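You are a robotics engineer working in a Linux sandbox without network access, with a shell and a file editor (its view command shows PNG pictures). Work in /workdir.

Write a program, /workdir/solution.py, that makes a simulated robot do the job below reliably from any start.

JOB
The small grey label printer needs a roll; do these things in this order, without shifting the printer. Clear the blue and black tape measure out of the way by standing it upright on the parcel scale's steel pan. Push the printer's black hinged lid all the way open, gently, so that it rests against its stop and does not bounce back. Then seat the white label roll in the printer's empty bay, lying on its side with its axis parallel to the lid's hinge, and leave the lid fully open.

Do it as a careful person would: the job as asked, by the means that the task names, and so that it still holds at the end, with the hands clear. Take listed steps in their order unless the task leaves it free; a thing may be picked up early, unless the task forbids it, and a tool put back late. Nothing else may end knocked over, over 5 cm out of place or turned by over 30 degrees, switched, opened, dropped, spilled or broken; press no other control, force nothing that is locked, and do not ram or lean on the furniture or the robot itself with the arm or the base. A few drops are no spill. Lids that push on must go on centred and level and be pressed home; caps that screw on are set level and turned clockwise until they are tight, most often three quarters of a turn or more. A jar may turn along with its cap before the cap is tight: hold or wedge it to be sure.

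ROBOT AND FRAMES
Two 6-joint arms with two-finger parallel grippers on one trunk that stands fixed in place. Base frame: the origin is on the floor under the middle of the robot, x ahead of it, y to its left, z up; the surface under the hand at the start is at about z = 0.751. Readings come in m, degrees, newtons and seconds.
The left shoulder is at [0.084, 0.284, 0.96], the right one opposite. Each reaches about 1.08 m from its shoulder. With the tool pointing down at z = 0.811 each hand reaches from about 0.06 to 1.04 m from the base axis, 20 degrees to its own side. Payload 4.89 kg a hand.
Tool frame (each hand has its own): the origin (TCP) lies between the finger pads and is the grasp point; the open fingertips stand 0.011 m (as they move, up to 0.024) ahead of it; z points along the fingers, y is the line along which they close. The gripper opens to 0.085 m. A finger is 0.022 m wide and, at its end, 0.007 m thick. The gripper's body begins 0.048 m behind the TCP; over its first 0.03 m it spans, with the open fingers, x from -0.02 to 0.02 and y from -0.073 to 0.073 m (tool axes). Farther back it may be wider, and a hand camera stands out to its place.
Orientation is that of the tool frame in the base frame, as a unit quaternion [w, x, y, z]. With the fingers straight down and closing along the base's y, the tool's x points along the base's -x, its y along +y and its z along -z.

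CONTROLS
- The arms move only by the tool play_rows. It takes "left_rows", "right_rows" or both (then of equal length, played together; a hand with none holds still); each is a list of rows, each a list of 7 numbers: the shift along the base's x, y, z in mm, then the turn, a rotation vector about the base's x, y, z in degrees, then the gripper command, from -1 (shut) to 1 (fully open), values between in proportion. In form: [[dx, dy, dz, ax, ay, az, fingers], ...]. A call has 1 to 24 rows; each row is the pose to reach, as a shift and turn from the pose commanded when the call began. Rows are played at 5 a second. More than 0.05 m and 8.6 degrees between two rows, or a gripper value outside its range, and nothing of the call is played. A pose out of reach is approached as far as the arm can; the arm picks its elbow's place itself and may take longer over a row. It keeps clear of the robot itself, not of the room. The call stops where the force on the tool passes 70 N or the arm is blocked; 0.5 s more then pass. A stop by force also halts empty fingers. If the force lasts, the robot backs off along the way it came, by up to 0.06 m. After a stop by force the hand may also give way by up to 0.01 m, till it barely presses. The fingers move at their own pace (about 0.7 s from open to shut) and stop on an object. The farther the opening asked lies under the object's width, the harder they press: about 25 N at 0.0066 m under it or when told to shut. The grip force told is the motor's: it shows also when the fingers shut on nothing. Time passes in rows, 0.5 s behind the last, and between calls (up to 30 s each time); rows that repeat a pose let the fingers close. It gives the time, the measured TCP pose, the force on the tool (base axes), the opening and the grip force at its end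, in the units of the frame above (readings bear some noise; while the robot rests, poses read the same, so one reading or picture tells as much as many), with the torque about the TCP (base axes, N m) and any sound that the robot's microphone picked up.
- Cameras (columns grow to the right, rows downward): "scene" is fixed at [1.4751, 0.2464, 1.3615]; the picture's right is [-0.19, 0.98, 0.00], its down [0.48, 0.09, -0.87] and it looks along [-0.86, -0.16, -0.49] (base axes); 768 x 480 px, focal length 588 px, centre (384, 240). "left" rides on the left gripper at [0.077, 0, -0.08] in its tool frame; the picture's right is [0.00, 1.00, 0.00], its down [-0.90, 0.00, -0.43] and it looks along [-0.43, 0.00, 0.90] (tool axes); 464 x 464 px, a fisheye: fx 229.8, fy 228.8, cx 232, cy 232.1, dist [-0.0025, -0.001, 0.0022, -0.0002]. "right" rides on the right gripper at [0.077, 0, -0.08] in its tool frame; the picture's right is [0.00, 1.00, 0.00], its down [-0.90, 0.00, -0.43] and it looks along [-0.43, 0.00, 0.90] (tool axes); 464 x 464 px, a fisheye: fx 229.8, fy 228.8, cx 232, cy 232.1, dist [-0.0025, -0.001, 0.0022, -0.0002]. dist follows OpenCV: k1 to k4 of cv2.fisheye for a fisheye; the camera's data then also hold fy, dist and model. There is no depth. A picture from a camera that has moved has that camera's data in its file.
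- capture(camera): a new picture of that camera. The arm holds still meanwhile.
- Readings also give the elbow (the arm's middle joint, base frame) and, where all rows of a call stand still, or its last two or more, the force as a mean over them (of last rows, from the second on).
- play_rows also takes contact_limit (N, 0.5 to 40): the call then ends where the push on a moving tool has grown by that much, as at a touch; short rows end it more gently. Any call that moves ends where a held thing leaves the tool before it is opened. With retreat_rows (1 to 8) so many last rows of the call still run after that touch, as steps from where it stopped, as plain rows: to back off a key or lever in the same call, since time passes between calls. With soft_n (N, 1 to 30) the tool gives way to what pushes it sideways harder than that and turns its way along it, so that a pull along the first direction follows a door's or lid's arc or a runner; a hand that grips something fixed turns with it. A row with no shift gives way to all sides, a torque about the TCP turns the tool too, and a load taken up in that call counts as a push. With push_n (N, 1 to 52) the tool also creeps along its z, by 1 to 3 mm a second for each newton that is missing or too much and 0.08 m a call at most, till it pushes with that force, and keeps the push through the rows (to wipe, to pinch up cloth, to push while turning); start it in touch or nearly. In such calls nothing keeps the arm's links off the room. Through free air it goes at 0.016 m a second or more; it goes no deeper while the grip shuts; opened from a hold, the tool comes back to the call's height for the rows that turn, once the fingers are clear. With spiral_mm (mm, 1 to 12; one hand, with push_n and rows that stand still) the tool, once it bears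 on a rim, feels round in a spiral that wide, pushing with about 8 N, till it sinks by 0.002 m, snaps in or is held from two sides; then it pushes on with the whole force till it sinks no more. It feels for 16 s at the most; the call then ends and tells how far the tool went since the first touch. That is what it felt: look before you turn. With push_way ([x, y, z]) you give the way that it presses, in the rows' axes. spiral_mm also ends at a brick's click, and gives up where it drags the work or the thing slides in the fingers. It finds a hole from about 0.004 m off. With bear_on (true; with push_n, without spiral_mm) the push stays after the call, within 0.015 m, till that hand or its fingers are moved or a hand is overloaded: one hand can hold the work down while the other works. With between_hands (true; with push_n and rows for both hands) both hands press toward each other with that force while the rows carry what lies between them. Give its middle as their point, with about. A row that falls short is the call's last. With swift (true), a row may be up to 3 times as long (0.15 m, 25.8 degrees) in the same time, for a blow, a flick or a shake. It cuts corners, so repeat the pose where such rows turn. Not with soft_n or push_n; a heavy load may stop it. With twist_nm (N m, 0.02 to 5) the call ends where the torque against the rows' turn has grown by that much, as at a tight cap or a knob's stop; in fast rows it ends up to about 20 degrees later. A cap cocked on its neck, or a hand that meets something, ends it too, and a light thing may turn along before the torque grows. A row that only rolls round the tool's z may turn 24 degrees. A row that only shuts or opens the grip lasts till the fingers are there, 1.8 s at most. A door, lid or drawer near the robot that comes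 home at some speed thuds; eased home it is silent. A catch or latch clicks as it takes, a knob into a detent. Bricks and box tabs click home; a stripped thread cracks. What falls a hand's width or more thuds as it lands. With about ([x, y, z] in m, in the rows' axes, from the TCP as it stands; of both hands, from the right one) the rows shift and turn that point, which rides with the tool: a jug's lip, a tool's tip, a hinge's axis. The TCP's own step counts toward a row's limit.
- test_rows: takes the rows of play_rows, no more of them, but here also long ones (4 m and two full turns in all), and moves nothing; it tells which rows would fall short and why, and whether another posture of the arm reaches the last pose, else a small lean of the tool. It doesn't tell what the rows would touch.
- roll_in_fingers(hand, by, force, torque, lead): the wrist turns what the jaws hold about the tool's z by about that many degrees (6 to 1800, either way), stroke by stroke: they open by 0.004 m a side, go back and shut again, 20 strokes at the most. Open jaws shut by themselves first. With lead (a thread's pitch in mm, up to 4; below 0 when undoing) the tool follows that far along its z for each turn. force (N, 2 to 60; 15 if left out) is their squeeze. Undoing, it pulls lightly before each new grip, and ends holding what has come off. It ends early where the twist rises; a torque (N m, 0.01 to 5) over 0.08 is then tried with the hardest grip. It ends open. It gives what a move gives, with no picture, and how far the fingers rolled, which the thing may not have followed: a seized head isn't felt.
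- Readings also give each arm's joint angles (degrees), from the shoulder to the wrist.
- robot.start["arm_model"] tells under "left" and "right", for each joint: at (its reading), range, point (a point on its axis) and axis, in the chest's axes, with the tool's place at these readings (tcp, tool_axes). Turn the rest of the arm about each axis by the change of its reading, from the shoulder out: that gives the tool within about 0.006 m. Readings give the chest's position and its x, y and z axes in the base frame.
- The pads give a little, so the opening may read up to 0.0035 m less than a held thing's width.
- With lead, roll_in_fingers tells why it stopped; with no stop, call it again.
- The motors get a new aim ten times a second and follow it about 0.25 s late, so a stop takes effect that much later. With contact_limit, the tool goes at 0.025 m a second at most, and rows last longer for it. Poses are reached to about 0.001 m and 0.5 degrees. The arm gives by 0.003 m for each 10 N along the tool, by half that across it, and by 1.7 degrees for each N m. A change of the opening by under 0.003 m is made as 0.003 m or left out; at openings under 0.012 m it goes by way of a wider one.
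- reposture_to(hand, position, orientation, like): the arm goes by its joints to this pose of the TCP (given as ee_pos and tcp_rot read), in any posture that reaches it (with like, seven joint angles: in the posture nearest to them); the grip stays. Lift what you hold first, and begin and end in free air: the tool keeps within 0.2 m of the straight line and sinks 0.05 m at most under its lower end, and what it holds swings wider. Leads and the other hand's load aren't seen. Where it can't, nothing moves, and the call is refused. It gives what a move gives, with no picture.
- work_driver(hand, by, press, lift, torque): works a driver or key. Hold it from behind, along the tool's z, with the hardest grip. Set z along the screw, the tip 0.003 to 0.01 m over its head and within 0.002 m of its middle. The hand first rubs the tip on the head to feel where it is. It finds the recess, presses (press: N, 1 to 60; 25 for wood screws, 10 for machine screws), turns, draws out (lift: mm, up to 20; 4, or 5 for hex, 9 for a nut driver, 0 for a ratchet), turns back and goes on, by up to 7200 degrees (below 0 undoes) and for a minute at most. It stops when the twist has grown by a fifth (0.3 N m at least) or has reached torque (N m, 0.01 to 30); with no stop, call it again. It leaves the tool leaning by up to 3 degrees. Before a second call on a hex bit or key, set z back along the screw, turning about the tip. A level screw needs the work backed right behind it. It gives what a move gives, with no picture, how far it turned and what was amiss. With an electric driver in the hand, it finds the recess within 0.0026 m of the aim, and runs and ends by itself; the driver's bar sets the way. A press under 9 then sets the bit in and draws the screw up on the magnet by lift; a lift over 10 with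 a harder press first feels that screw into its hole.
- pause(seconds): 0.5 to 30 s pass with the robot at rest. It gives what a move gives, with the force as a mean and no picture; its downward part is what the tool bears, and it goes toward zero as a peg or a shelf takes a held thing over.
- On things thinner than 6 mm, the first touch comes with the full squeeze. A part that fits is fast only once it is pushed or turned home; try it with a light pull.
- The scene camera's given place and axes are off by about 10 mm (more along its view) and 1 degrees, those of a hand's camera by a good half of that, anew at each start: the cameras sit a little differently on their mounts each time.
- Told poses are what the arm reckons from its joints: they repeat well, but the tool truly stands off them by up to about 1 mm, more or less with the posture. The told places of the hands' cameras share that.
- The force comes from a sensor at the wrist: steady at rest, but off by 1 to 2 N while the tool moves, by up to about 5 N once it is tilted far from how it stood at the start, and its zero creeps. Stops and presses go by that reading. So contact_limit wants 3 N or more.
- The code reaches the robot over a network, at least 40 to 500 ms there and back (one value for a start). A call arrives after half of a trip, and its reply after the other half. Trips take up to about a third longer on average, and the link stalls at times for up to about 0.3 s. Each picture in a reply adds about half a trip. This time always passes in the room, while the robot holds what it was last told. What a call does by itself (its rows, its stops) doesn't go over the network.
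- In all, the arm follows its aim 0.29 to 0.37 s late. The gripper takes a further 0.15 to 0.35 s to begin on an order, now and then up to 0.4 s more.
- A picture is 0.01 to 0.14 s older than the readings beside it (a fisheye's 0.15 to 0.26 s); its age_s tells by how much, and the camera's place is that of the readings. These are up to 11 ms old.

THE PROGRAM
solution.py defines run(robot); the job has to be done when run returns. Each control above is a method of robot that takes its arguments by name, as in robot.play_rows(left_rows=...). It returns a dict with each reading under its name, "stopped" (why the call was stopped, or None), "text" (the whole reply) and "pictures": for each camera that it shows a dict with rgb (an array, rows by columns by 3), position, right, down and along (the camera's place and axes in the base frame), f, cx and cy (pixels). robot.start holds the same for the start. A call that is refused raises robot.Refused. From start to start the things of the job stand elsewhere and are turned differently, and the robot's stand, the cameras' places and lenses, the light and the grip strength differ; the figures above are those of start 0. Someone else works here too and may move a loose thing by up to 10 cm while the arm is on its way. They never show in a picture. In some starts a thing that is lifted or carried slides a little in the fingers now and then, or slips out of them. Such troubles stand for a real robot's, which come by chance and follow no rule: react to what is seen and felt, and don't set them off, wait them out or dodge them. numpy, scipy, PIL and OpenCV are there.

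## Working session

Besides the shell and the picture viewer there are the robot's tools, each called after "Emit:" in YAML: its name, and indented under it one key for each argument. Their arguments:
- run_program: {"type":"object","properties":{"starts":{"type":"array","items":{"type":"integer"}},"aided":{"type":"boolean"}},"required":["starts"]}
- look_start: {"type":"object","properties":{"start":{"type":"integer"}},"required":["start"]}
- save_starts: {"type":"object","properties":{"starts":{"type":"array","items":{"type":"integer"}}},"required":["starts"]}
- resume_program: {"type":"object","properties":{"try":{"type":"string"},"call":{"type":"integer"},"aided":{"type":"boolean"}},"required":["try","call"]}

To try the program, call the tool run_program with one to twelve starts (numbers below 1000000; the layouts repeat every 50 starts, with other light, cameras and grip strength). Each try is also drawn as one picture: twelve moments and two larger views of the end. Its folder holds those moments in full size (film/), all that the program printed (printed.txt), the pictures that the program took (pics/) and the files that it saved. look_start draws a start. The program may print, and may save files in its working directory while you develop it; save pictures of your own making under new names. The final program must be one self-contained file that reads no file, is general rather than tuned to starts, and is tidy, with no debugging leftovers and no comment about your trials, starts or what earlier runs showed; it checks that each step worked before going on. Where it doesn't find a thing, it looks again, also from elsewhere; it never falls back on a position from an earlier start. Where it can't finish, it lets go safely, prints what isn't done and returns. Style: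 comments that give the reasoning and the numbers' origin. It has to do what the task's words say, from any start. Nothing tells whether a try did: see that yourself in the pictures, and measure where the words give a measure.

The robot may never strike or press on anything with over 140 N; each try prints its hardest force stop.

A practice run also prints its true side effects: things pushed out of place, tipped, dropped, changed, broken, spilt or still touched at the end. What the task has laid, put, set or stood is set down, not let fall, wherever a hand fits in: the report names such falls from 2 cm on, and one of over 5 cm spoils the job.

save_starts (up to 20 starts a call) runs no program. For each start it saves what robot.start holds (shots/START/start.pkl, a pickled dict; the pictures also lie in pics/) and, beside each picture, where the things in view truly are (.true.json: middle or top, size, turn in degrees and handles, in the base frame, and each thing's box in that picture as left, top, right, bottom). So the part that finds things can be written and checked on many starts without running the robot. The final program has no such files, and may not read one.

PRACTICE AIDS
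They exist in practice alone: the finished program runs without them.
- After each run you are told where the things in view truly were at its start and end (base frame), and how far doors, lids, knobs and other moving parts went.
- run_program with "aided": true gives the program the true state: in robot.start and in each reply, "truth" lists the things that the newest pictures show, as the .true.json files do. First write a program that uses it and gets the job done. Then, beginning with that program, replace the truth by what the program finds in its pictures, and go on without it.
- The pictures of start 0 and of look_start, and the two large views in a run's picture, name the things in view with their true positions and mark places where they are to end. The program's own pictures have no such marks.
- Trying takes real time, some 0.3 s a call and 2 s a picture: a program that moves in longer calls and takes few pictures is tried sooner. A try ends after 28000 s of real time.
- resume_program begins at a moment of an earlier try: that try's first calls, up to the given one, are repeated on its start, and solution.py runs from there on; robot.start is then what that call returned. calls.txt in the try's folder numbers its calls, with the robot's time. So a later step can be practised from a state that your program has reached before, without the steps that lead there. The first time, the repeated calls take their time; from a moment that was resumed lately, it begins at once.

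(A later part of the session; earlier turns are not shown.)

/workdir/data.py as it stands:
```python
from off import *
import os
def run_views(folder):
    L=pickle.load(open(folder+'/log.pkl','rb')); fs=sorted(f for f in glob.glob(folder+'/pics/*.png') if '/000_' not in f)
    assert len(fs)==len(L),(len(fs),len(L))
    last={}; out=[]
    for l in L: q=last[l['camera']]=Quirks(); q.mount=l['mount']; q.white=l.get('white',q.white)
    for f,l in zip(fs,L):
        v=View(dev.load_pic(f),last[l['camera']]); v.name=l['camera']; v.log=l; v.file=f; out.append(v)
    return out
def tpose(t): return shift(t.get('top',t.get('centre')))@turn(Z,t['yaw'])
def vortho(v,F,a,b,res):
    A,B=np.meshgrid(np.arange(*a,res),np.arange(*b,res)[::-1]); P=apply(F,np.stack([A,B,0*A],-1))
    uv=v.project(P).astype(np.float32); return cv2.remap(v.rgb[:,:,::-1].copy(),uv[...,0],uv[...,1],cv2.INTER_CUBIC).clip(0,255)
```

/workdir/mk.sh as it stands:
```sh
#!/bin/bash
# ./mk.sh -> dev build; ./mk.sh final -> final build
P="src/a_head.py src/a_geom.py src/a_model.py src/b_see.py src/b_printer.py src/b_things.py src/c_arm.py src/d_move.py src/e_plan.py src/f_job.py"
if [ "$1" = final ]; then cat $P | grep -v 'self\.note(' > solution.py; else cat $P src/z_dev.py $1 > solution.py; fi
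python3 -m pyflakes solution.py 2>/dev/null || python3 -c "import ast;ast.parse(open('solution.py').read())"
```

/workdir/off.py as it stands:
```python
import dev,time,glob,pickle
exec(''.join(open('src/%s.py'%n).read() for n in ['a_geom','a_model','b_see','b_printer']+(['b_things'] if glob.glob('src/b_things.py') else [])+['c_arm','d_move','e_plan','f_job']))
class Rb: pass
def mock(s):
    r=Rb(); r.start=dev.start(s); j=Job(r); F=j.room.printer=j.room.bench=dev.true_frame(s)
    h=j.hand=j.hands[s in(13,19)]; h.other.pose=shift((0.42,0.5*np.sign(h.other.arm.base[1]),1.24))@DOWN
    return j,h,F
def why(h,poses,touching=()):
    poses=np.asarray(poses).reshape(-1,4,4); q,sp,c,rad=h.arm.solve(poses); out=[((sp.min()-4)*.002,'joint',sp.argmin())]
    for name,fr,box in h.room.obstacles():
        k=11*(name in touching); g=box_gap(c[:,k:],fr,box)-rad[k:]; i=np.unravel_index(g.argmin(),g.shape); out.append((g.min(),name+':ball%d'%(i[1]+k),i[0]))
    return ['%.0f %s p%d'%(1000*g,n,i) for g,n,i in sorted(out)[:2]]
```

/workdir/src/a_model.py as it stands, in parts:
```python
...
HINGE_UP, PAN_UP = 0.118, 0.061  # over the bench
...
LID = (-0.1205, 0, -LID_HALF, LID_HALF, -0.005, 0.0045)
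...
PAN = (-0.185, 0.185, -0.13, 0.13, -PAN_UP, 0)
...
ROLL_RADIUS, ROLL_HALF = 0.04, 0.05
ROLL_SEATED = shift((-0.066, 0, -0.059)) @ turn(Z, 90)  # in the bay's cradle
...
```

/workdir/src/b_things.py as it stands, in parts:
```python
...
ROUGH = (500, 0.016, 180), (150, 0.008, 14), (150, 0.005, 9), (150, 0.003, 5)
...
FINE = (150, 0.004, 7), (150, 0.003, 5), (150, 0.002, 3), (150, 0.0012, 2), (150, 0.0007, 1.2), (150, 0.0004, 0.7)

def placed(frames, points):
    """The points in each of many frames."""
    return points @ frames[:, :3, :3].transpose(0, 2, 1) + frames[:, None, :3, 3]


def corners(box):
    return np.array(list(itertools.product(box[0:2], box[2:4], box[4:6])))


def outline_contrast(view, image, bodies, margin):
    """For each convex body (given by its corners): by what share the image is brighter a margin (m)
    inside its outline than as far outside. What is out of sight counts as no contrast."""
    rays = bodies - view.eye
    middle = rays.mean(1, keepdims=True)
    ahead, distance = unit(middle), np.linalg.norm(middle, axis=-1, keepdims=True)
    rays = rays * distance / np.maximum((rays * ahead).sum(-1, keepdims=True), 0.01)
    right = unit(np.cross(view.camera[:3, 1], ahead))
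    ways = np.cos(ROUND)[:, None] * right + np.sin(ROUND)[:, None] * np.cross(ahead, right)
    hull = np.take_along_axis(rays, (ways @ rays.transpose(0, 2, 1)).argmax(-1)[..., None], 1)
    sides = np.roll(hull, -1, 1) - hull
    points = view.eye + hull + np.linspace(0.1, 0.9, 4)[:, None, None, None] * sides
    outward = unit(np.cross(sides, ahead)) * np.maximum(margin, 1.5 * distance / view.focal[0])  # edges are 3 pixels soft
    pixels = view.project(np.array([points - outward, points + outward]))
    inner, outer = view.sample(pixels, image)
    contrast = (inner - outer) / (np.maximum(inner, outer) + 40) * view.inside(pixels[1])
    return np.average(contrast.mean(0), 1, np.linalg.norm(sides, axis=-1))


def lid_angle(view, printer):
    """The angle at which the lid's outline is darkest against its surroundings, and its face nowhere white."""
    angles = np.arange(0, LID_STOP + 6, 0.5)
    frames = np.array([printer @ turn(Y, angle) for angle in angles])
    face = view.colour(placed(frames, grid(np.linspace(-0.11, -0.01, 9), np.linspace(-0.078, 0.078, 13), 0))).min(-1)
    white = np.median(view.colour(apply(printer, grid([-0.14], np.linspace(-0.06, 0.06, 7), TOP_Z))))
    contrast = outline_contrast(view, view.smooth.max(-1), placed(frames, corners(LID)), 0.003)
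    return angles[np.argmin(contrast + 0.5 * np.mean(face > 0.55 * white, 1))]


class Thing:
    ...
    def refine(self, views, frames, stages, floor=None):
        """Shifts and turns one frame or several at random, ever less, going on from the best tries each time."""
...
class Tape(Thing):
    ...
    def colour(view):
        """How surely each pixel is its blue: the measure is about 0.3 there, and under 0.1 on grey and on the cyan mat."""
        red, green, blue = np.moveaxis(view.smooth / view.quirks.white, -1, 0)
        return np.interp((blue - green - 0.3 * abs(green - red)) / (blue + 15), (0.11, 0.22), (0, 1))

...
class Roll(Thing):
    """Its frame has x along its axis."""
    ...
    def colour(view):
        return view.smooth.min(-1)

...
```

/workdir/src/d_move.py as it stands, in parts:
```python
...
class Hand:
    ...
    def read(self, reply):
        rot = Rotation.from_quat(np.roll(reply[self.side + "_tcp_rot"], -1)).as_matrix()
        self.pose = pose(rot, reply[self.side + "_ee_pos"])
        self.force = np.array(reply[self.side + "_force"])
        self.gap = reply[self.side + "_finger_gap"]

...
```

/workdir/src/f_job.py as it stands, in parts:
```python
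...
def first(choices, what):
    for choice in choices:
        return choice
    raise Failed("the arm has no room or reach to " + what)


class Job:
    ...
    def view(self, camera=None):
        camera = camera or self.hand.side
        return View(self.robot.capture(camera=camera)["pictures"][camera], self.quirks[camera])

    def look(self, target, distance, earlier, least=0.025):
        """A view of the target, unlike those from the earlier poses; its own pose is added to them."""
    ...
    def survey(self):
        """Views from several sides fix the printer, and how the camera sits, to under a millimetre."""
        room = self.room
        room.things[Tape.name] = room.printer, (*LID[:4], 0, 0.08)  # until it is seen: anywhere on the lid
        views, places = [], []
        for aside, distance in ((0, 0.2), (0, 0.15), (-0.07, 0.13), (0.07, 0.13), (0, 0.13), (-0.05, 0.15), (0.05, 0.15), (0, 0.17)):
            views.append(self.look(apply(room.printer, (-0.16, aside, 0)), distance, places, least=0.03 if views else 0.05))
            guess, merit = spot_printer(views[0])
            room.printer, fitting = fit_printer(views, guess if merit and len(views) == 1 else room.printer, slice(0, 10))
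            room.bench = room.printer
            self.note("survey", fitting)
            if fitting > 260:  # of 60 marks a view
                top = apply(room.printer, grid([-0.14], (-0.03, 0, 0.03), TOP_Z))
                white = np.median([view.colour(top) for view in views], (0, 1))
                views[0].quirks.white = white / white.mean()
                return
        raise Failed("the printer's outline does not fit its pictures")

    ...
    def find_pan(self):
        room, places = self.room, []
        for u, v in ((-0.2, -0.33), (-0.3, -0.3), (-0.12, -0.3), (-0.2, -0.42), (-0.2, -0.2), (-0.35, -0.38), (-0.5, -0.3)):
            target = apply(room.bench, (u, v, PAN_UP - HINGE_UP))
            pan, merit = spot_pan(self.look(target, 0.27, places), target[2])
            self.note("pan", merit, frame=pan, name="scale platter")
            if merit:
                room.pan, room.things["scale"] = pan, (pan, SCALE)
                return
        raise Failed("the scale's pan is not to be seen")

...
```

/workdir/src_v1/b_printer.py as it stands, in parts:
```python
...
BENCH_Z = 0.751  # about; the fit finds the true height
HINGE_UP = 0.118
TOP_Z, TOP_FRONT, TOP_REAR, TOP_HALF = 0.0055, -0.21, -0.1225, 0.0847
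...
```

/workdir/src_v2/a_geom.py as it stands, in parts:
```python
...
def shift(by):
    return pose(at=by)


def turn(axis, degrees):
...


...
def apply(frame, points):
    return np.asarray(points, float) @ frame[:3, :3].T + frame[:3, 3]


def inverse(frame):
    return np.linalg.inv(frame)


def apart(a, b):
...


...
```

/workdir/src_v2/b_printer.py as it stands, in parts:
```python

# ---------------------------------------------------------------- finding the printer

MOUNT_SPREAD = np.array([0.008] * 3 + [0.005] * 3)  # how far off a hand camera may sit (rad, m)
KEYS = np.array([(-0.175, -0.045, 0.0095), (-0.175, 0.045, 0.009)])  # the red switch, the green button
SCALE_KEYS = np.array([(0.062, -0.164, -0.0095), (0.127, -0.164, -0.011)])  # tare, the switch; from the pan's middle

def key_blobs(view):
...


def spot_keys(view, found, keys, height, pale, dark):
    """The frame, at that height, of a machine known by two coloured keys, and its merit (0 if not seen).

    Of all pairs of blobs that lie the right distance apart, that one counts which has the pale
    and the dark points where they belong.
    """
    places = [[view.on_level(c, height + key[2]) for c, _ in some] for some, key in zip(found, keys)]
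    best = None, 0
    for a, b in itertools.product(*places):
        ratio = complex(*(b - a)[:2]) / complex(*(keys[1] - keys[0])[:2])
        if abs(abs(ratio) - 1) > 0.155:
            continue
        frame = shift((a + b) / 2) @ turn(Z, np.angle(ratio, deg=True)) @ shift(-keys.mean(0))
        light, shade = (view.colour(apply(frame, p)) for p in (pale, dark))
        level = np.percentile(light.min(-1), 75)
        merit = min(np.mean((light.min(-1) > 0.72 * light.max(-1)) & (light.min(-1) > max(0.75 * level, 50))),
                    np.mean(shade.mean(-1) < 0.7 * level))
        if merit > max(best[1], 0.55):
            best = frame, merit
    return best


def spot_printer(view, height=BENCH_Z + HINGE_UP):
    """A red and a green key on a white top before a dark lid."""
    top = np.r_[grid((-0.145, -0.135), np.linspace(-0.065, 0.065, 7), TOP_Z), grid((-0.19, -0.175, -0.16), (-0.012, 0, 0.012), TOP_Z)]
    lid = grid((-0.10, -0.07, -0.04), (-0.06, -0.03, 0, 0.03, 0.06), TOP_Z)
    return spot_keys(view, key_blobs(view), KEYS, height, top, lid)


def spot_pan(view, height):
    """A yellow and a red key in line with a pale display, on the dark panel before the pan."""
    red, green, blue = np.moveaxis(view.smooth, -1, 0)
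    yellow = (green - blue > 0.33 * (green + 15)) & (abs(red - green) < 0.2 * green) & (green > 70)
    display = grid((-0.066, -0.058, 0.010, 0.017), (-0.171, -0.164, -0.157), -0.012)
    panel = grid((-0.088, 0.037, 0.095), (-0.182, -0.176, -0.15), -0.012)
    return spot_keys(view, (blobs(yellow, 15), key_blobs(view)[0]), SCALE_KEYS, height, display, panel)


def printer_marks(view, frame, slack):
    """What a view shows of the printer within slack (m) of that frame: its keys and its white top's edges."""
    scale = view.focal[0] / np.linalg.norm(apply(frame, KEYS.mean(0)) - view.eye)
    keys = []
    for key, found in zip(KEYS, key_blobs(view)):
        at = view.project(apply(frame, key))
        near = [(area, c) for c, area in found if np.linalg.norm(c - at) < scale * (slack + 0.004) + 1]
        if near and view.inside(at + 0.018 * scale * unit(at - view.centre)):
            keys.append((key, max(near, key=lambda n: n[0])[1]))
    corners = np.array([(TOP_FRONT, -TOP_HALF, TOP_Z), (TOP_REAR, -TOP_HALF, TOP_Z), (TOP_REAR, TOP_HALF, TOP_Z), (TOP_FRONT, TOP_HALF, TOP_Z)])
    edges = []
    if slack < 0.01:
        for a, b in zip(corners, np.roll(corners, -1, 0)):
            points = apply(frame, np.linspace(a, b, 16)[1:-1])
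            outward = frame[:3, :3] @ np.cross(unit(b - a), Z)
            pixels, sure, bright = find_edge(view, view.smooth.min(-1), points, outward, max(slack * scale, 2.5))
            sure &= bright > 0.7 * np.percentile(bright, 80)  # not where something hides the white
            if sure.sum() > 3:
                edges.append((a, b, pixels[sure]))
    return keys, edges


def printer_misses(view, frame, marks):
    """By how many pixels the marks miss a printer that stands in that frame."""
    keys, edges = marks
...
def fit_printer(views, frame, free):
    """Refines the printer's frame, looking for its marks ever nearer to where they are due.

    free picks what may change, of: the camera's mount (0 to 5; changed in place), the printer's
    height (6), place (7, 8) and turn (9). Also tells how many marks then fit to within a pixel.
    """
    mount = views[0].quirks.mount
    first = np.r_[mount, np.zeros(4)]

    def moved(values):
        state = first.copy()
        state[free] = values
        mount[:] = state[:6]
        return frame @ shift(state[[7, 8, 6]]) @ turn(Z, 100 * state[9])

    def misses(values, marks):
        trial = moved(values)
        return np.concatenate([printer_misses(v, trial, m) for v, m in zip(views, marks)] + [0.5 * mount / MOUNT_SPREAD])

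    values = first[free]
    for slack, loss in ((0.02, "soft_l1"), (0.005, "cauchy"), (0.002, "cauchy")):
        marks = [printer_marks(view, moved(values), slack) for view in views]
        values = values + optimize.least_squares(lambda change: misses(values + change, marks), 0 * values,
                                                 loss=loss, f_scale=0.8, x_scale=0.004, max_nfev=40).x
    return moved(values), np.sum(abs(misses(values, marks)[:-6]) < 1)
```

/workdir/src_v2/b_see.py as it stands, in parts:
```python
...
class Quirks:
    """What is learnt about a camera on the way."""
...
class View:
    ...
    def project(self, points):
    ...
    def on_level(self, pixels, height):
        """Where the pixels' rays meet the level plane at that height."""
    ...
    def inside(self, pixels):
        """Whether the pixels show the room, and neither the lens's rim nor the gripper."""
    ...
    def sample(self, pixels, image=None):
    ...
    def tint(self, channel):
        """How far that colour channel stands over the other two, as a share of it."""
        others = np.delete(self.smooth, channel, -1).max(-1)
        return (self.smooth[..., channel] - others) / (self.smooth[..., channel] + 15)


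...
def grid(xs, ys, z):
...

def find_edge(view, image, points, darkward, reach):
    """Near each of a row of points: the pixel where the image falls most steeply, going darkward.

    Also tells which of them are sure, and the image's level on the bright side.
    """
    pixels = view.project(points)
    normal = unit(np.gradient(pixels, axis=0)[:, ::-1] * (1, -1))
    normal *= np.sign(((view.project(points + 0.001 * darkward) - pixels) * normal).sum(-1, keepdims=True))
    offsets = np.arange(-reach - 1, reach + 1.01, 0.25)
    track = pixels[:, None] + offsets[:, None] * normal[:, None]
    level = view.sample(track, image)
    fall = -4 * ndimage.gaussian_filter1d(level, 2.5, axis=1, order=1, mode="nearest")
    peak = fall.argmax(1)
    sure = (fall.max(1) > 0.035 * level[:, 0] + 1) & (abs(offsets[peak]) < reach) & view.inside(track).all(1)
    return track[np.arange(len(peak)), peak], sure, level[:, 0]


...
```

View /workdir/m.png

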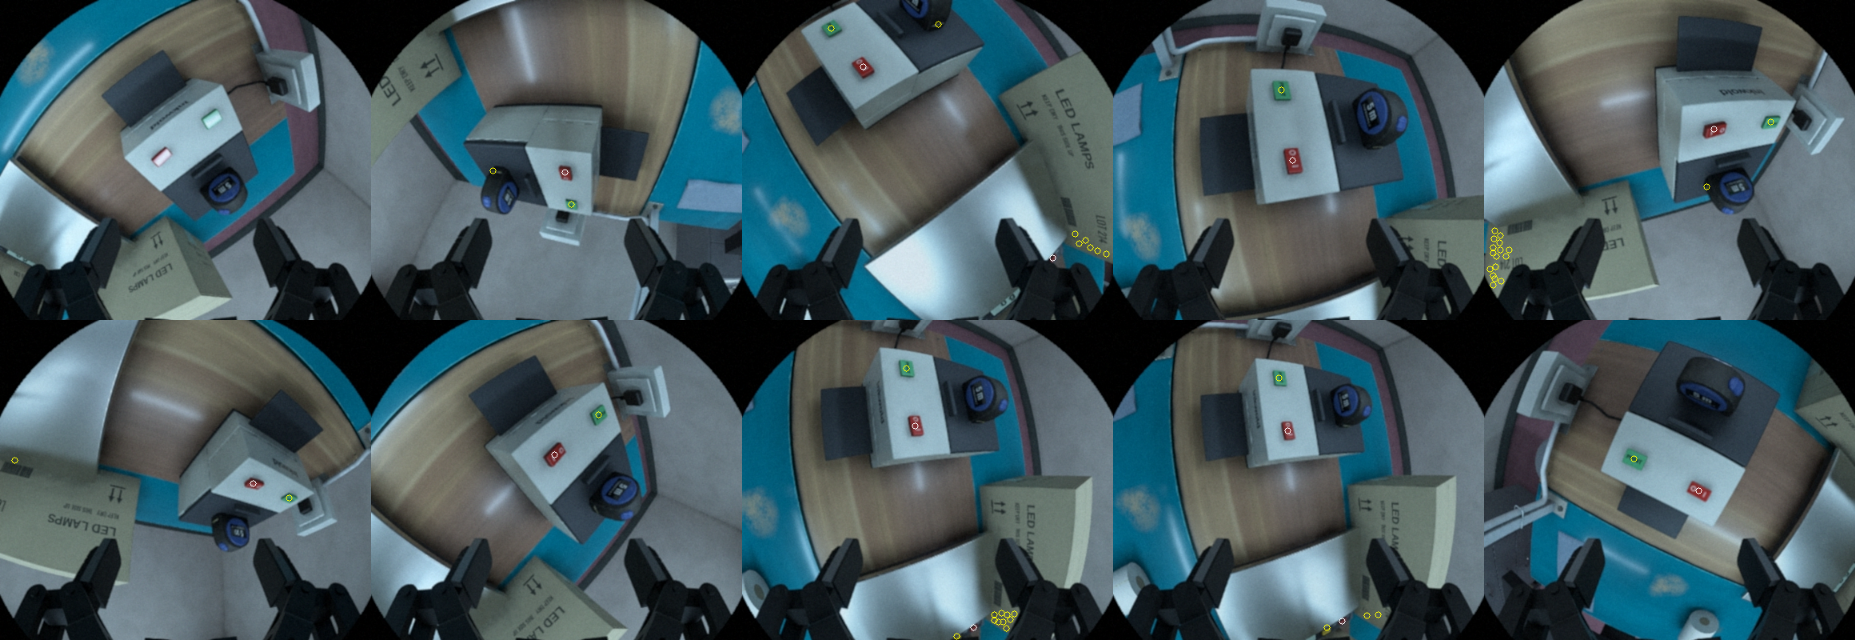

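```bash
cd /workdir && cp -r src src_v3 && python3 - <<'E'
import re
def sub(f,a,b,n=1):
    s=open(f).read(); assert s.count(a)>=1,(f,a); open(f,'w').write(s.replace(a,b) if n==0 else s.replace(a,b,n))
def between(f,a,b,new):
    s=open(f).read(); i=s.index(a); j=s.index(b,i); open(f,'w').write(s[:i]+new+s[j:])
P='src/b_printer.py'
sub(P,'''SCALE_KEYS = np.array([(0.062, -0.164, -0.0095), (0.127, -0.164, -0.011)])  # tare, the switch; from the pan's middle''','''SCALE_SWITCH = np.array([0.127, -0.164, -0.011])  # red as well; from the pan's middle''')
sub(P,'finding the printer','finding the printer and the scale')
between(P,'def spot_keys','def printer_marks','''def spot_printer(view, height=BENCH_Z + HINGE_UP):
    """The printer's frame at that height, and its merit (0 if it is not seen).

    Of all red and green blobs that lie the right distance apart, that pair counts which sits on a
    white top before a dark lid.
    """
    top = np.r_[grid((-0.145, -0.135), np.linspace(-0.065, 0.065, 7), TOP_Z), grid((-0.19, -0.175, -0.16), (-0.012, 0, 0.012), TOP_Z)]
    lid = grid((-0.10, -0.07, -0.04), (-0.06, -0.03, 0, 0.03, 0.06), TOP_Z)
    places = [[view.on_level(c, height + key[2]) for c, _ in found] for found, key in zip(key_blobs(view), KEYS)]
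    best = None, 0
    for red, green in itertools.product(*places):
        ratio = complex(*(green - red)[:2]) / complex(*(KEYS[1] - KEYS[0])[:2])
        if abs(abs(ratio) - 1) > 0.155:
            continue
        frame = shift((red + green) / 2) @ turn(Z, np.angle(ratio, deg=True)) @ shift(-KEYS.mean(0))
        light, shade = (view.colour(apply(frame, points)) for points in (top, lid))
        level = np.percentile(light.min(-1), 75)
        merit = min(np.mean((light.min(-1) > 0.68 * light.max(-1)) & (light.min(-1) > max(0.75 * level, 50))),
                    np.mean(shade.mean(-1) < 0.7 * level))
        if merit > max(best[1], 0.55):
            best = frame, merit
    return best


def spot_pan(view, height):
    """Of all pans that have their switch on a red blob: that whose bright steel shows the most of
    its outline, and the share that it shows."""
    rim = np.r_[grid(PAN[0:2], np.linspace(-0.11, 0.11, 8), 0), grid(np.linspace(-0.165, 0.165, 12), PAN[2:4], 0)]
    outward = 0.015 * np.trunc(rim / (PAN[1], PAN[3], 1))
    turns = np.array([turn(Z, yaw) @ shift(-SCALE_SWITCH) for yaw in range(0, 360, 2)])
    best = None, 0
    for middle, _ in key_blobs(view)[0]:
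        frames = shift(view.on_level(middle, height + SCALE_SWITCH[2])) @ turns
        brighter = contrast(view, view.smooth.min(-1), placed(frames, rim - outward), placed(frames, rim + outward))
        shares = np.minimum(brighter / 0.3, 1).mean(1)
        if shares.max() > best[1]:
            best = frames[shares.argmax()], shares.max()
    return best


''')
sub(P,'''        trial = moved(values)
        return np.concatenate([printer_misses(v, trial, m) for v, m in zip(views, marks)] + [0.5 * mount / MOUNT_SPREAD])
''','''        trial = moved(values)
        return np.concatenate([printer_misses(view, trial, shown) for view, shown in zip(views, marks)])

    def costs(change, marks):  # what the marks leave open stays as it is
        return np.r_[misses(values + change, marks), 0.5 * mount / MOUNT_SPREAD, 10 * change]
''')
sub(P,'''optimize.least_squares(lambda change: misses(values + change, marks), 0 * values,
                                                 loss=loss, f_scale=0.8, x_scale=0.004, max_nfev=40).x''','''optimize.least_squares(costs, 0 * values, args=[marks], loss=loss, f_scale=0.8, x_scale=0.004, max_nfev=40).x''')
sub(P,'misses(values, marks)[:-6])','misses(values, marks))')
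T='src/b_things.py'
between(T,'def placed','def corners','')
between(T,'    pixels = view.project(np.array([points - outward','def lid_angle','''    return np.average(contrast(view, image, points - outward, points + outward).mean(0), 1, np.linalg.norm(sides, axis=-1))


''')
sub(T,'''by what share the image is brighter a margin (m)
    inside its outline than as far outside. What is out of sight counts as no contrast."""''','''the contrast across its outline, a margin (m) to either side."""''')
sub(T,'''    contrast = outline_contrast(view, view.smooth.max(-1), placed(frames, corners(LID)), 0.003)
    return angles[np.argmin(contrast + ''','''    brighter = outline_contrast(view, view.smooth.max(-1), placed(frames, corners(LID)), 0.003)
    return angles[np.argmin(brighter + ''')
sub('src/a_geom.py','def inverse','''def placed(frames, points):
    """The points in each of many frames."""
    return points @ frames[:, :3, :3].transpose(0, 2, 1) + frames[:, None, :3, 3]


def inverse''')
S='src/b_see.py'
sub(S,'''        others = np.delete(self.smooth, channel, -1).max(-1)
        return (self.smooth[..., channel] - others) / (self.smooth[..., channel] + 15)''','''        image = self.smooth / self.quirks.white
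        return (image[..., channel] - np.delete(image, channel, -1).max(-1)) / (image[..., channel] + 15)''')
sub(S,'def find_edge','''def contrast(view, image, inner, outer):
    """By what share the image is brighter at the inner points than at the outer ones; 0 where out of sight."""
    pixels = view.project(np.array([inner, outer]))
    levels = view.sample(pixels, image)
    return (levels[0] - levels[1]) / (levels.max(0) + 40) * view.inside(pixels[1])


def find_edge''')
J='src/f_job.py'
sub(J,'''            views.append(self.look(apply(room.printer, (-0.16, aside, 0)), distance, places, least=0.03 if views else 0.05))
            guess, merit = spot_printer(views[0])
            room.printer, fitting = fit_printer(views, guess if merit and len(views) == 1 else room.printer, slice(0, 10))
''','''            view = self.look(apply(room.printer, (-0.16, aside, 0)), distance, places, least=0.03 if views else 0.05)
            guess, merit = spot_printer(view)
            if not merit:  # glare can hide the keys
                continue
            views.append(view)
            room.printer, fitting = fit_printer(views, room.printer if len(views) > 1 else guess, slice(0, 10))
''')
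sub(J,'''            if merit:
                room.pan''','''            if merit > max(0.58 - 0.02 * len(places), 0.45):  # true pans show 0.45 to 0.9 of their outline, false ones under 0.4
                room.pan''')
E
cat > ed.py <<'E'
def sub(f,a,b,n=1):
    f='src/%s.py'%f; s=open(f).read(); assert s.count(a)>=1,(f,a); open(f,'w').write(s.replace(a,b) if n==0 else s.replace(a,b,n))
def between(f,a,b,new):
    f='src/%s.py'%f; s=open(f).read(); i=s.index(a); j=s.index(b,i); open(f,'w').write(s[:i]+new+s[j:])
E
./mk.sh; cat > t44.py <<'E'
from data import *
import sys
for run in sorted(glob.glob('runs/02[234]*')):
    V=run_views(run); N=[(int(l.split()[0][1:]),l.split()[2]) for l in open(run+'/notes.txt') if len(l.split())>2 and l[0]=='#']
    q=Quirks(); views=[]; o=[]
    for v in V:
        if (v.log['n'],'survey') in N:
            v.quirks=q; g,m=spot_printer(v)
            if not m: o.append(0); continue
            views.append(v); F,fit=fit_printer(views,F if len(views)>1 else g,slice(0,10)); o.append(int(fit))
            if fit>260: break
    D=inverse(v.log['F'])@F
    v=[v for v in V if (v.log['n'],'pan') in N][0]; p,m=spot_pan(v,F[2,3]+PAN_UP-HINGE_UP)
    print(run[5:],o,((apply(D,(-0.11,0,0))-(-0.11,0,0))*1000).round(1),np.degrees(D[1,0]).round(2),'pan %.2f'%m,round(1000*apart(p,tpose(v.log['truth']['scale platter']))))
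E
python3 t44.py
```

```text
022_start2 [60, 120, 180, 225, 285] [ 0.1 -0.3  0.3] -0.2 pan 0.57 1
022_start3 [59, 118, 179, 237, 297] [-0.5  0.5  0.1] 0.16 pan 0.70 7
022_start35 [60, 120, 180, 240, 298] [ 0.2 -0.2  1.7] 0.1 pan 0.51 2
022_start4 [0, 60, 120, 141, 217] [-0.3  0.7 -1.2] 0.12 pan 0.70 5
023_start0 [60, 120, 174, 223, 283] [0.6 0.3 0.4] 0.17 pan 0.61 1
023_start13 [56, 115, 167, 225, 284] [-0.6  0.4 -1. ] -0.14 pan 0.76 4
023_start2 [60, 120, 175, 234, 294] [0.2 0.1 0.1] 0.11 pan 0.75 7
023_start27 [60, 120, 180, 230, 291] [ 0.2  0.3 -0.3] 0.22 pan 0.89 6
023_start3 [58, 119, 178, 224, 283] [-0.5  0.1  0. ] -0.01 pan 0.68 8
023_start31 [42, 40, 0, 51, 57] [-18.3  22.  -11.7] 1.71 pan 0.89 13
024_start1 [60, 120, 179, 238, 299] [ 0.2 -1.4  0.4] -0.2 pan 0.74 7
024_start10 [60, 120, 180, 230, 290] [ 0.7  0.5 -0.5] -0.06 pan 0.77 2
024_start14 [45, 66, 175, 231, 291] [-0.6 -0.6 -1. ] -0.0 pan 0.59 5
024_start18 [57, 117, 177, 221, 281] [ 0.2 -0.3  0.4] 0.24 pan 0.60 2
024_start19 [60, 120, 180, 236, 296] [ 0.3  0.6 -1.1] 0.03 pan 0.63 5
024_start20 [60, 120, 180, 225, 283] [-0.3 -0.6  1. ] -0.11 pan 0.78 9
024_start23 [60, 120, 180, 228, 286] [ 0.3 -0.1 -1.2] 0.07 pan 0.72 4
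024_start4 [0, 59, 97, 156, 217, 275] [-0.6  0.  -0.1] 0.01 pan 0.68 3
024_start54 [44, 57, 83, 221, 281] [-0.1 -0.5  0.4] -0.05 pan 0.77 6
024_start7 [58, 118, 178, 225, 284] [-0.2 -0.1 -1.7] 0.23 pan 0.87 3
```

```bash
cd /workdir && head -7 runs/023_start31/notes.txt runs/024_start14/notes.txt runs/024_start54/notes.txt; cat > t43.py <<'E'
from data import *
ims=[]
for v in run_views('runs/023_start31')[:5]+run_views('runs/024_start14')[:2]+run_views('runs/024_start54')[:3]:
    v.quirks=Quirks(); F=v.log['F']
    im=v.rgb[:,:,::-1].astype(np.uint8).copy()[:400]
    for k,fo in enumerate(key_blobs(v)):
        for c,a in fo: cv2.circle(im,tuple(int(x) for x in c),4,[(255,255,255),(0,255,255)][k],1)
    g,m=spot_printer(v)
    if m: D=inverse(F)@g; print(v.log['n'],m,((apply(D,(-0.175,0,0))-(-0.175,0,0))*1000).round(1),np.degrees(D[1,0]).round(2))
    ims.append(cv2.resize(im,None,fx=0.8,fy=0.8))
cv2.imwrite('m.png',np.vstack([np.hstack(ims[i:i+5]) for i in range(0,len(ims),5)]))
E
python3 t43.py
```

```text
==> runs/023_start31/notes.txt <==
#0 0s first err at rib [1.9 9.7 2. ] 0.05 lid -0.0
#3 7s survey err at rib [-20.  25. -12.] 1.72 lid -0.0 42
#6 14s survey err at rib [-20.  25. -12.] 1.72 lid -0.0 42
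#10 27s survey err at rib [  1.3   6.6 -16.6] 2.67 lid -0.0 139
#13 44s survey err at rib [-0.4  0.3 -0.4] 0.12 lid -0.0 216
#15 47s survey err at rib [-0.5  0.3  0. ] 0.2 lid -0.0 275
#17 51s pan NONE 0

==> runs/024_start14/notes.txt <==
#0 0s first err at rib [ 0.2 -1.2  1. ] 0.83 lid -0.0
#3 0s survey err at rib [-31.8  19.8  -7.4] 0.29 lid -0.0 43
#6 0s survey err at rib [-3.1 -0.9 -0.1] -0.46 lid -0.0 66
#10 0s survey err at rib [-0.7 -0.6 -0.8] -0.02 lid -0.0 175
#12 0s survey err at rib [-0.6 -0.5 -1.1] -0.03 lid -0.0 231
#14 0s survey err at rib [-0.6 -0.6 -1. ] -0.0 lid -0.0 291
#16 0s pan scal at [-0.118 -0.344 -0.057] up [0. 0. 1.] merit [] err [-1.  -1.6 -1. ] -0.1 tilt None 1.0

==> runs/024_start54/notes.txt <==
#0 0s first
#3 0s survey err at rib [-26.9  11.5  -7.8] 0.8 lid -0.0 44
#6 0s survey err at rib [-25.9  -2.7  -9.3] 0.05 lid -0.0 51
#8 0s survey err at rib [-6.2 -5.5 -0. ] -4.34 lid -0.0 80
#11 0s survey err at rib [-0.2 -0.6  0.8] -0.06 lid -0.0 221
#13 0s survey err at rib [-0.1 -0.5  0.4] -0.05 lid -0.0 281
#15 0s pan scal at [-0.166 -0.394 -0.057] up [0. 0. 1.] merit [] err [-5.9  0.1  0.4] 1.1 tilt None 1.0
3 1.0 [-7.1  6.5  2. ] 1.35
6 1.0 [ 5.1 -2.   2. ] 0.37
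10 1.0 [ -4.6 -10.2   2. ] 0.44
13 0.9565217391304348 [4.5 4.7 2. ] 0.31
15 1.0 [ 5.1 -5.   2. ] -0.48
3 1.0 [-12.3   3.8   1. ] 0.64
6 1.0 [4.9 0.1 1. ] -0.21
3 1.0 [-8.4 -5.5  0. ] 1.48
6 1.0 [2.4 5.3 0. ] -0.17
8 1.0 [7.8 3.1 0. ] -0.01
```

View /workdir/m.png

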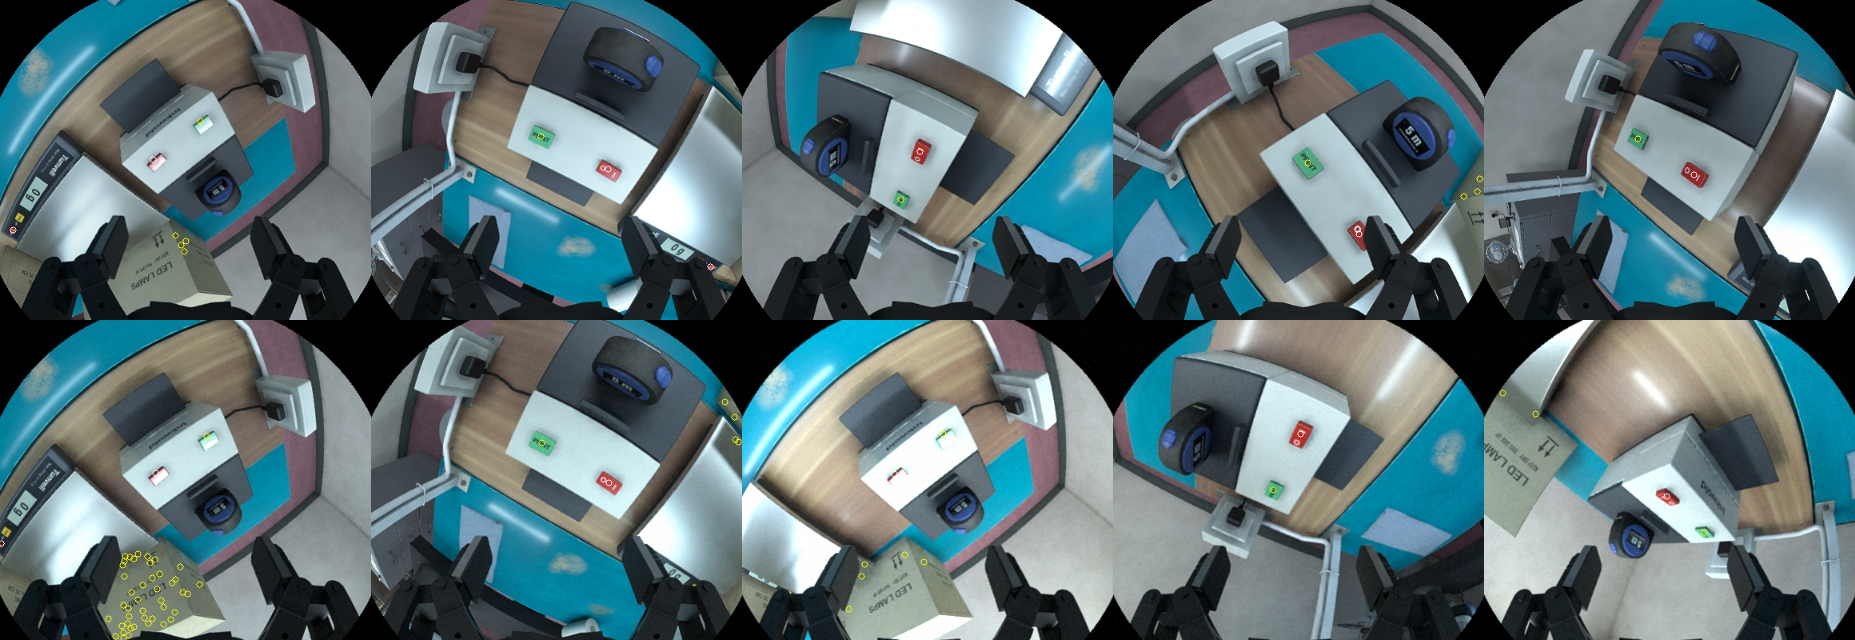

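```bash
cd /workdir && python3 - <<'E'
from ed import *
between('b_printer','    def costs(','    return moved(values), np.sum','''    def costs(change, marks, leniency):  # marks far off count less, and what the marks leave open stays as it is
        off = misses(values + change, marks)
        return np.r_[off / (1 + off ** 2) ** leniency, 0.5 * mount / MOUNT_SPREAD, 10 * change]

    values = first[free]
    for slack, leniency in ((0.02, 0.25), (0.007, 0.35), (0.004, 0.4), (0.002, 0.4)):
        marks = [printer_marks(view, moved(values), slack) for view in views]
        values = values + optimize.least_squares(costs, 0 * values, args=(marks, leniency), x_scale=0.004, max_nfev=40).x
''')
sub('f_job','''            guess, merit = spot_printer(view)
            if not merit:''','''            view.quirks.mount[:] = 0  # each fit begins anew, so that a poor one does not mislead the next
            guess, merit = spot_printer(view)
            if not merit:''')
sub('f_job','room.printer if len(views) > 1 else guess','guess')
E
sed -i 's/v.quirks=q; g,m/v.quirks=q; q.mount[:]=0; g,m/; s/F if len(views)>1 else g/g/; s/o.append(int(fit))/o.append((int(fit),round(1000*apart(F,v.log["F"]))))/' t44.py; time python3 t44.py
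```

```text
022_start2 [(60, 14), (120, 10), (180, 2), (225, 1), (285, 1)] [ 0.1 -0.3  0.3] -0.19 pan 0.57 1
022_start3 [(59, 10), (119, 9), (179, 2), (237, 1), (298, 1)] [-0.4  0.5  0.1] 0.17 pan 0.70 7
022_start35 [(60, 7), (120, 4), (179, 1), (240, 2), (298, 2)] [ 0.2 -0.2  1.6] 0.11 pan 0.51 2
022_start4 [0, (60, 9), (120, 4), (160, 2), (217, 2)] [-0.3  0.7 -1.2] 0.12 pan 0.70 5
023_start0 [(60, 12), (120, 10), (174, 1), (223, 1), (283, 1)] [0.6 0.3 0.3] 0.16 pan 0.61 1
023_start13 [(56, 4), (115, 2), (167, 1), (225, 1), (284, 1)] [-0.6  0.4 -1. ] -0.12 pan 0.76 4
023_start2 [(60, 14), (120, 9), (175, 1), (234, 0), (294, 0)] [ 0.2  0.1 -0. ] 0.11 pan 0.75 7
023_start27 [(60, 7), (120, 6), (180, 1), (230, 1), (291, 1)] [ 0.2  0.3 -0.3] 0.22 pan 0.89 6
023_start3 [(59, 10), (118, 9), (178, 1), (224, 0), (283, 0)] [-0.5  0.1  0.1] -0.02 pan 0.68 8
023_start31 [(56, 9), (114, 5), (174, 1), (215, 1), (275, 1)] [-0.5  0.4  0.1] 0.25 pan 0.69 7
024_start1 [(60, 8), (120, 3), (180, 1), (239, 2), (299, 2)] [ 0.2 -1.4  0.4] -0.17 pan 0.74 7
024_start10 [(60, 8), (120, 2), (180, 1), (230, 1), (290, 1)] [ 0.7  0.5 -0.5] -0.07 pan 0.77 2
024_start14 [(56, 4), (116, 1), (175, 1), (231, 1), (291, 1)] [-0.6 -0.6 -0.9] -0.0 pan 0.59 5
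024_start18 [(57, 4), (117, 3), (176, 1), (221, 0), (281, 0)] [ 0.2 -0.3  0.4] 0.26 pan 0.60 2
024_start19 [(60, 5), (120, 3), (180, 2), (236, 1), (296, 1)] [ 0.3  0.6 -1.3] 0.06 pan 0.63 5
024_start20 [(60, 7), (120, 4), (180, 2), (225, 2), (282, 1)] [-0.3 -0.6  0.9] -0.11 pan 0.78 9
024_start23 [(60, 5), (120, 0), (180, 1), (228, 1), (286, 1)] [ 0.3 -0.1 -1.2] 0.09 pan 0.72 4
024_start4 [0, (59, 9), (97, 4), (156, 1), (217, 1), (274, 1)] [-0.6  0.  -0.1] 0.0 pan 0.68 3
024_start54 [(56, 5), (116, 2), (172, 2), (221, 1), (281, 1)] [-0.1 -0.5  0.4] -0.05 pan 0.77 6
024_start7 [(58, 15), (118, 11), (177, 5), (225, 1), (282, 2)] [-0.2 -0.  -1.7] 0.22 pan 0.87 3
real	1m15.635s
user	1m15.086s
sys	0m1.180s
```

```bash
cd /workdir && grep -n "bay\|seat\|TROUBLE" runs/024_start7/notes.txt | head; cat > t45.py <<'E'
from data import *
ims=[]; R=Roll()
for run in sorted(glob.glob('runs/02[2345]*')):
    V=run_views(run); N=[int(l.split()[0][1:]) for l in open(run+'/notes.txt') if len(l.split())>2 and l.split()[2]=='bay']
    for n in N[:3]:
        vs=[v for v in V if v.log['n']<=n][-2:]; F=vs[-1].log['printer']; S=F@ROLL_SEATED
        r=R.refine(vs,S,ROUGH[1:]+FINE); r2=R.refine(vs,S,ROUGH[1:]+FINE,lambda p:S[2,3]-ROLL_RADIUS)
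        t=vs[-1].log['truth'].get('label roll'); Tt=inverse(S)@tpose(t)
        f=lambda r:(((inverse(S)@r)[:3,3]*1000).round(),np.degrees((inverse(S)@r)[1:3,0]).round(),np.round([R.merit(v,r) for v in vs],2))
        print(run[5:],n,'true',(Tt[:3,3]*1000).round(),round(np.degrees(Tt[1,0])),'|',*f(r),'|',*f(r2),'|',f(S)[2])
        if 'start7' in run or len(ims)<8:
          for v in vs:
            im=v.rgb[:,:,::-1].astype(np.uint8).copy()
            for p in v.project(apply(r2,R.rims)): cv2.circle(im,tuple(int(x) for x in p),1,(0,0,255),-1)
            ims.append(cv2.resize(im[:400],None,fx=0.8,fy=0.8))
ims=ims[-10:]
cv2.imwrite('m.png',np.vstack([np.hstack(ims[i:i+5]) for i in range(0,len(ims),5)]))
E
python3 t45.py
```

```text
27:#91 266s seat lid 100.0 [0. 1. 0.] [0. 0. 0.] F [ 1.2 -1.3 -0.7] gap 0.0799 0.0009
30:#99 0s bay roll at [-0.067  0.008 -0.059] up [ 0. -0.  1.] merit [0.96 1.64] err [-2.9 -1.3 -0.3] 2.5 tilt 25 [0.0083 0.0012 0.0001]
022_start3 83 true [-62. 573. -18.] -56 | [ 13. -38.   5.] [2. 5.] [0.26 0.37] | [ 11. -40.  -0.] [-0.  0.] [0.19 0.38] | [-0.32  0.08]
022_start3 105 true [-64. 575. -19.] -56 | [ 13. -38.   7.] [2. 5.] [0.24 0.38] | [ 10. -40.  -0.] [-0.  0.] [0.2 0.4] | [-0.29  0.12]
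022_start3 123 true [-42. 571. -18.] -56 | [ 13. -38.   4.] [2. 6.] [0.2  0.39] | [ 10. -40.  -0.] [-1.  0.] [0.15 0.39] | [-0.26  0.1 ]
022_start35 93 true [ 5.  0. -1.] 0 | [ 3. -0.  3.] [-1. -3.] [1.08 1.72] | [ 4. -1.  0.] [0. 0.] [1.   1.67] | [0.63 1.18]
023_start0 116 true [-6.  0.  1.] 0 | [-6.  1.  4.] [-1. -2.] [1.72 0.53] | [-5. -1.  0.] [-1.  0.] [1.58 0.54] | [0.94 0.42]
023_start13 104 true [-1. -1.  1.] 0 | [-1. -0.  2.] [0. 2.] [1.82 1.44] | [-0. -0.  0.] [-0.  0.] [1.75 1.39] | [1.73 1.4 ]
023_start2 104 true [ 5.  0. -0.] 0 | [ 5. -1.  2.] [2. 1.] [1.44 1.02] | [ 5. -1.  0.] [1. 0.] [1.45 0.95] | [0.93 0.48]
023_start27 101 true [1. 1. 0.] 0 | [1. 2. 1.] [-0. -1.] [1.74 0.62] | [2. 1. 0.] [-0.  0.] [1.72 0.61] | [1.36 0.56]
023_start3 99 true [-35. 319. -17.] -49 | [ 10. -25. -15.] [-3. -2.] [0.09 0.32] | [ 10. -23.   0.] [-1.  0.] [0.06 0.3 ] | [-0.52 -0.54]
023_start3 123 true [1. 0. 1.] 0 | [0. 2. 4.] [-1. -3.] [1.4  1.09] | [1. 1. 0.] [-0.  0.] [1.29 1.06] | [1.23 1.02]
023_start31 107 true [ 1. -0. -1.] 0 | [3. 0. 0.] [1. 3.] [1.29 1.73] | [ 2.  0. -0.] [-1.  0.] [1.18 1.73] | [0.8  1.56]
024_start1 134 true [ 5. -0. -0.] 0 | [2. 0. 4.] [-2. -4.] [1.71 0.5 ] | [ 4. -1.  0.] [-1.  0.] [1.66 0.48] | [1.25 0.38]
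024_start10 145 true [2. 0. 1.] 0 | [2. 1. 4.] [ 1. -1.] [1.28 1.66] | [3. 1. 0.] [-0.  0.] [1.32 1.61] | [1.09 1.27]
024_start14 133 true [-4. -0. -0.] 0 | [-5.  1.  0.] [-0. -1.] [1.84 0.67] | [-4.  1.  0.] [0. 0.] [1.81 0.7 ] | [1.09 0.44]
024_start18 132 true [-1. -1. -1.] 0 | [-0. -0.  1.] [ 0. -1.] [1.02 1.54] | [-0. -0. -0.] [0. 0.] [1.07 1.53] | [0.98 1.54]
024_start19 103 true [2. 0. 1.] 0 | [2. 2. 1.] [-0. -0.] [1.85 0.86] | [2. 1. 0.] [0. 0.] [1.83 0.82] | [1.55 0.54]
024_start20 104 true [ 1. -1. -1.] 0 | [-1.  1.  1.] [-0. -1.] [1.65 0.6 ] | [-0.  0.  0.] [-1.  0.] [1.6  0.59] | [1.55 0.6 ]
024_start4 117 true [ 4.  0. -0.] 0 | [4. 1. 3.] [ 0. -1.] [1.12 0.95] | [4. 1. 0.] [-1.  0.] [1.13 0.86] | [0.62 0.58]
024_start54 98 true [ 3. -0. -1.] 1 | [4. 1. 2.] [-1.  1.] [1.32 1.04] | [3. 0. 0.] [0. 0.] [1.3  1.02] | [0.95 0.8 ]
024_start7 99 true [ 5. -0.  0.] 0 | [8. 1. 0.] [ 2. 13.] [0.96 1.64] | [ 6.  1. -0.] [-0.  0.] [1.08 1.58] | [0.26 0.87]
025_start1 119 true [ 3. -0. -0.] 0 | [0. 0. 4.] [-1. -2.] [1.73 0.57] | [ 2. -1. -0.] [-0.  0.] [1.64 0.55] | [1.52 0.46]
025_start14 144 true [ 4. -0. -0.] 0 | [4. 1. 1.] [-0. -1.] [1.27 1.71] | [ 4.  1. -0.] [-1.  0.] [1.27 1.67] | [0.57 1.12]
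025_start18 101 true [ 3. -0. -1.] 0 | [1. 1. 2.] [-0. -2.] [0.88 1.6 ] | [ 2. -0.  0.] [1. 0.] [0.83 1.51] | [0.73 1.28]
025_start20 106 true [ 0. -1. -1.] 0 | [2. 0. 0.] [1. 8.] [1.09 1.58] | [1. 0. 0.] [-1.  0.] [0.72 1.6 ] | [0.63 1.58]
```

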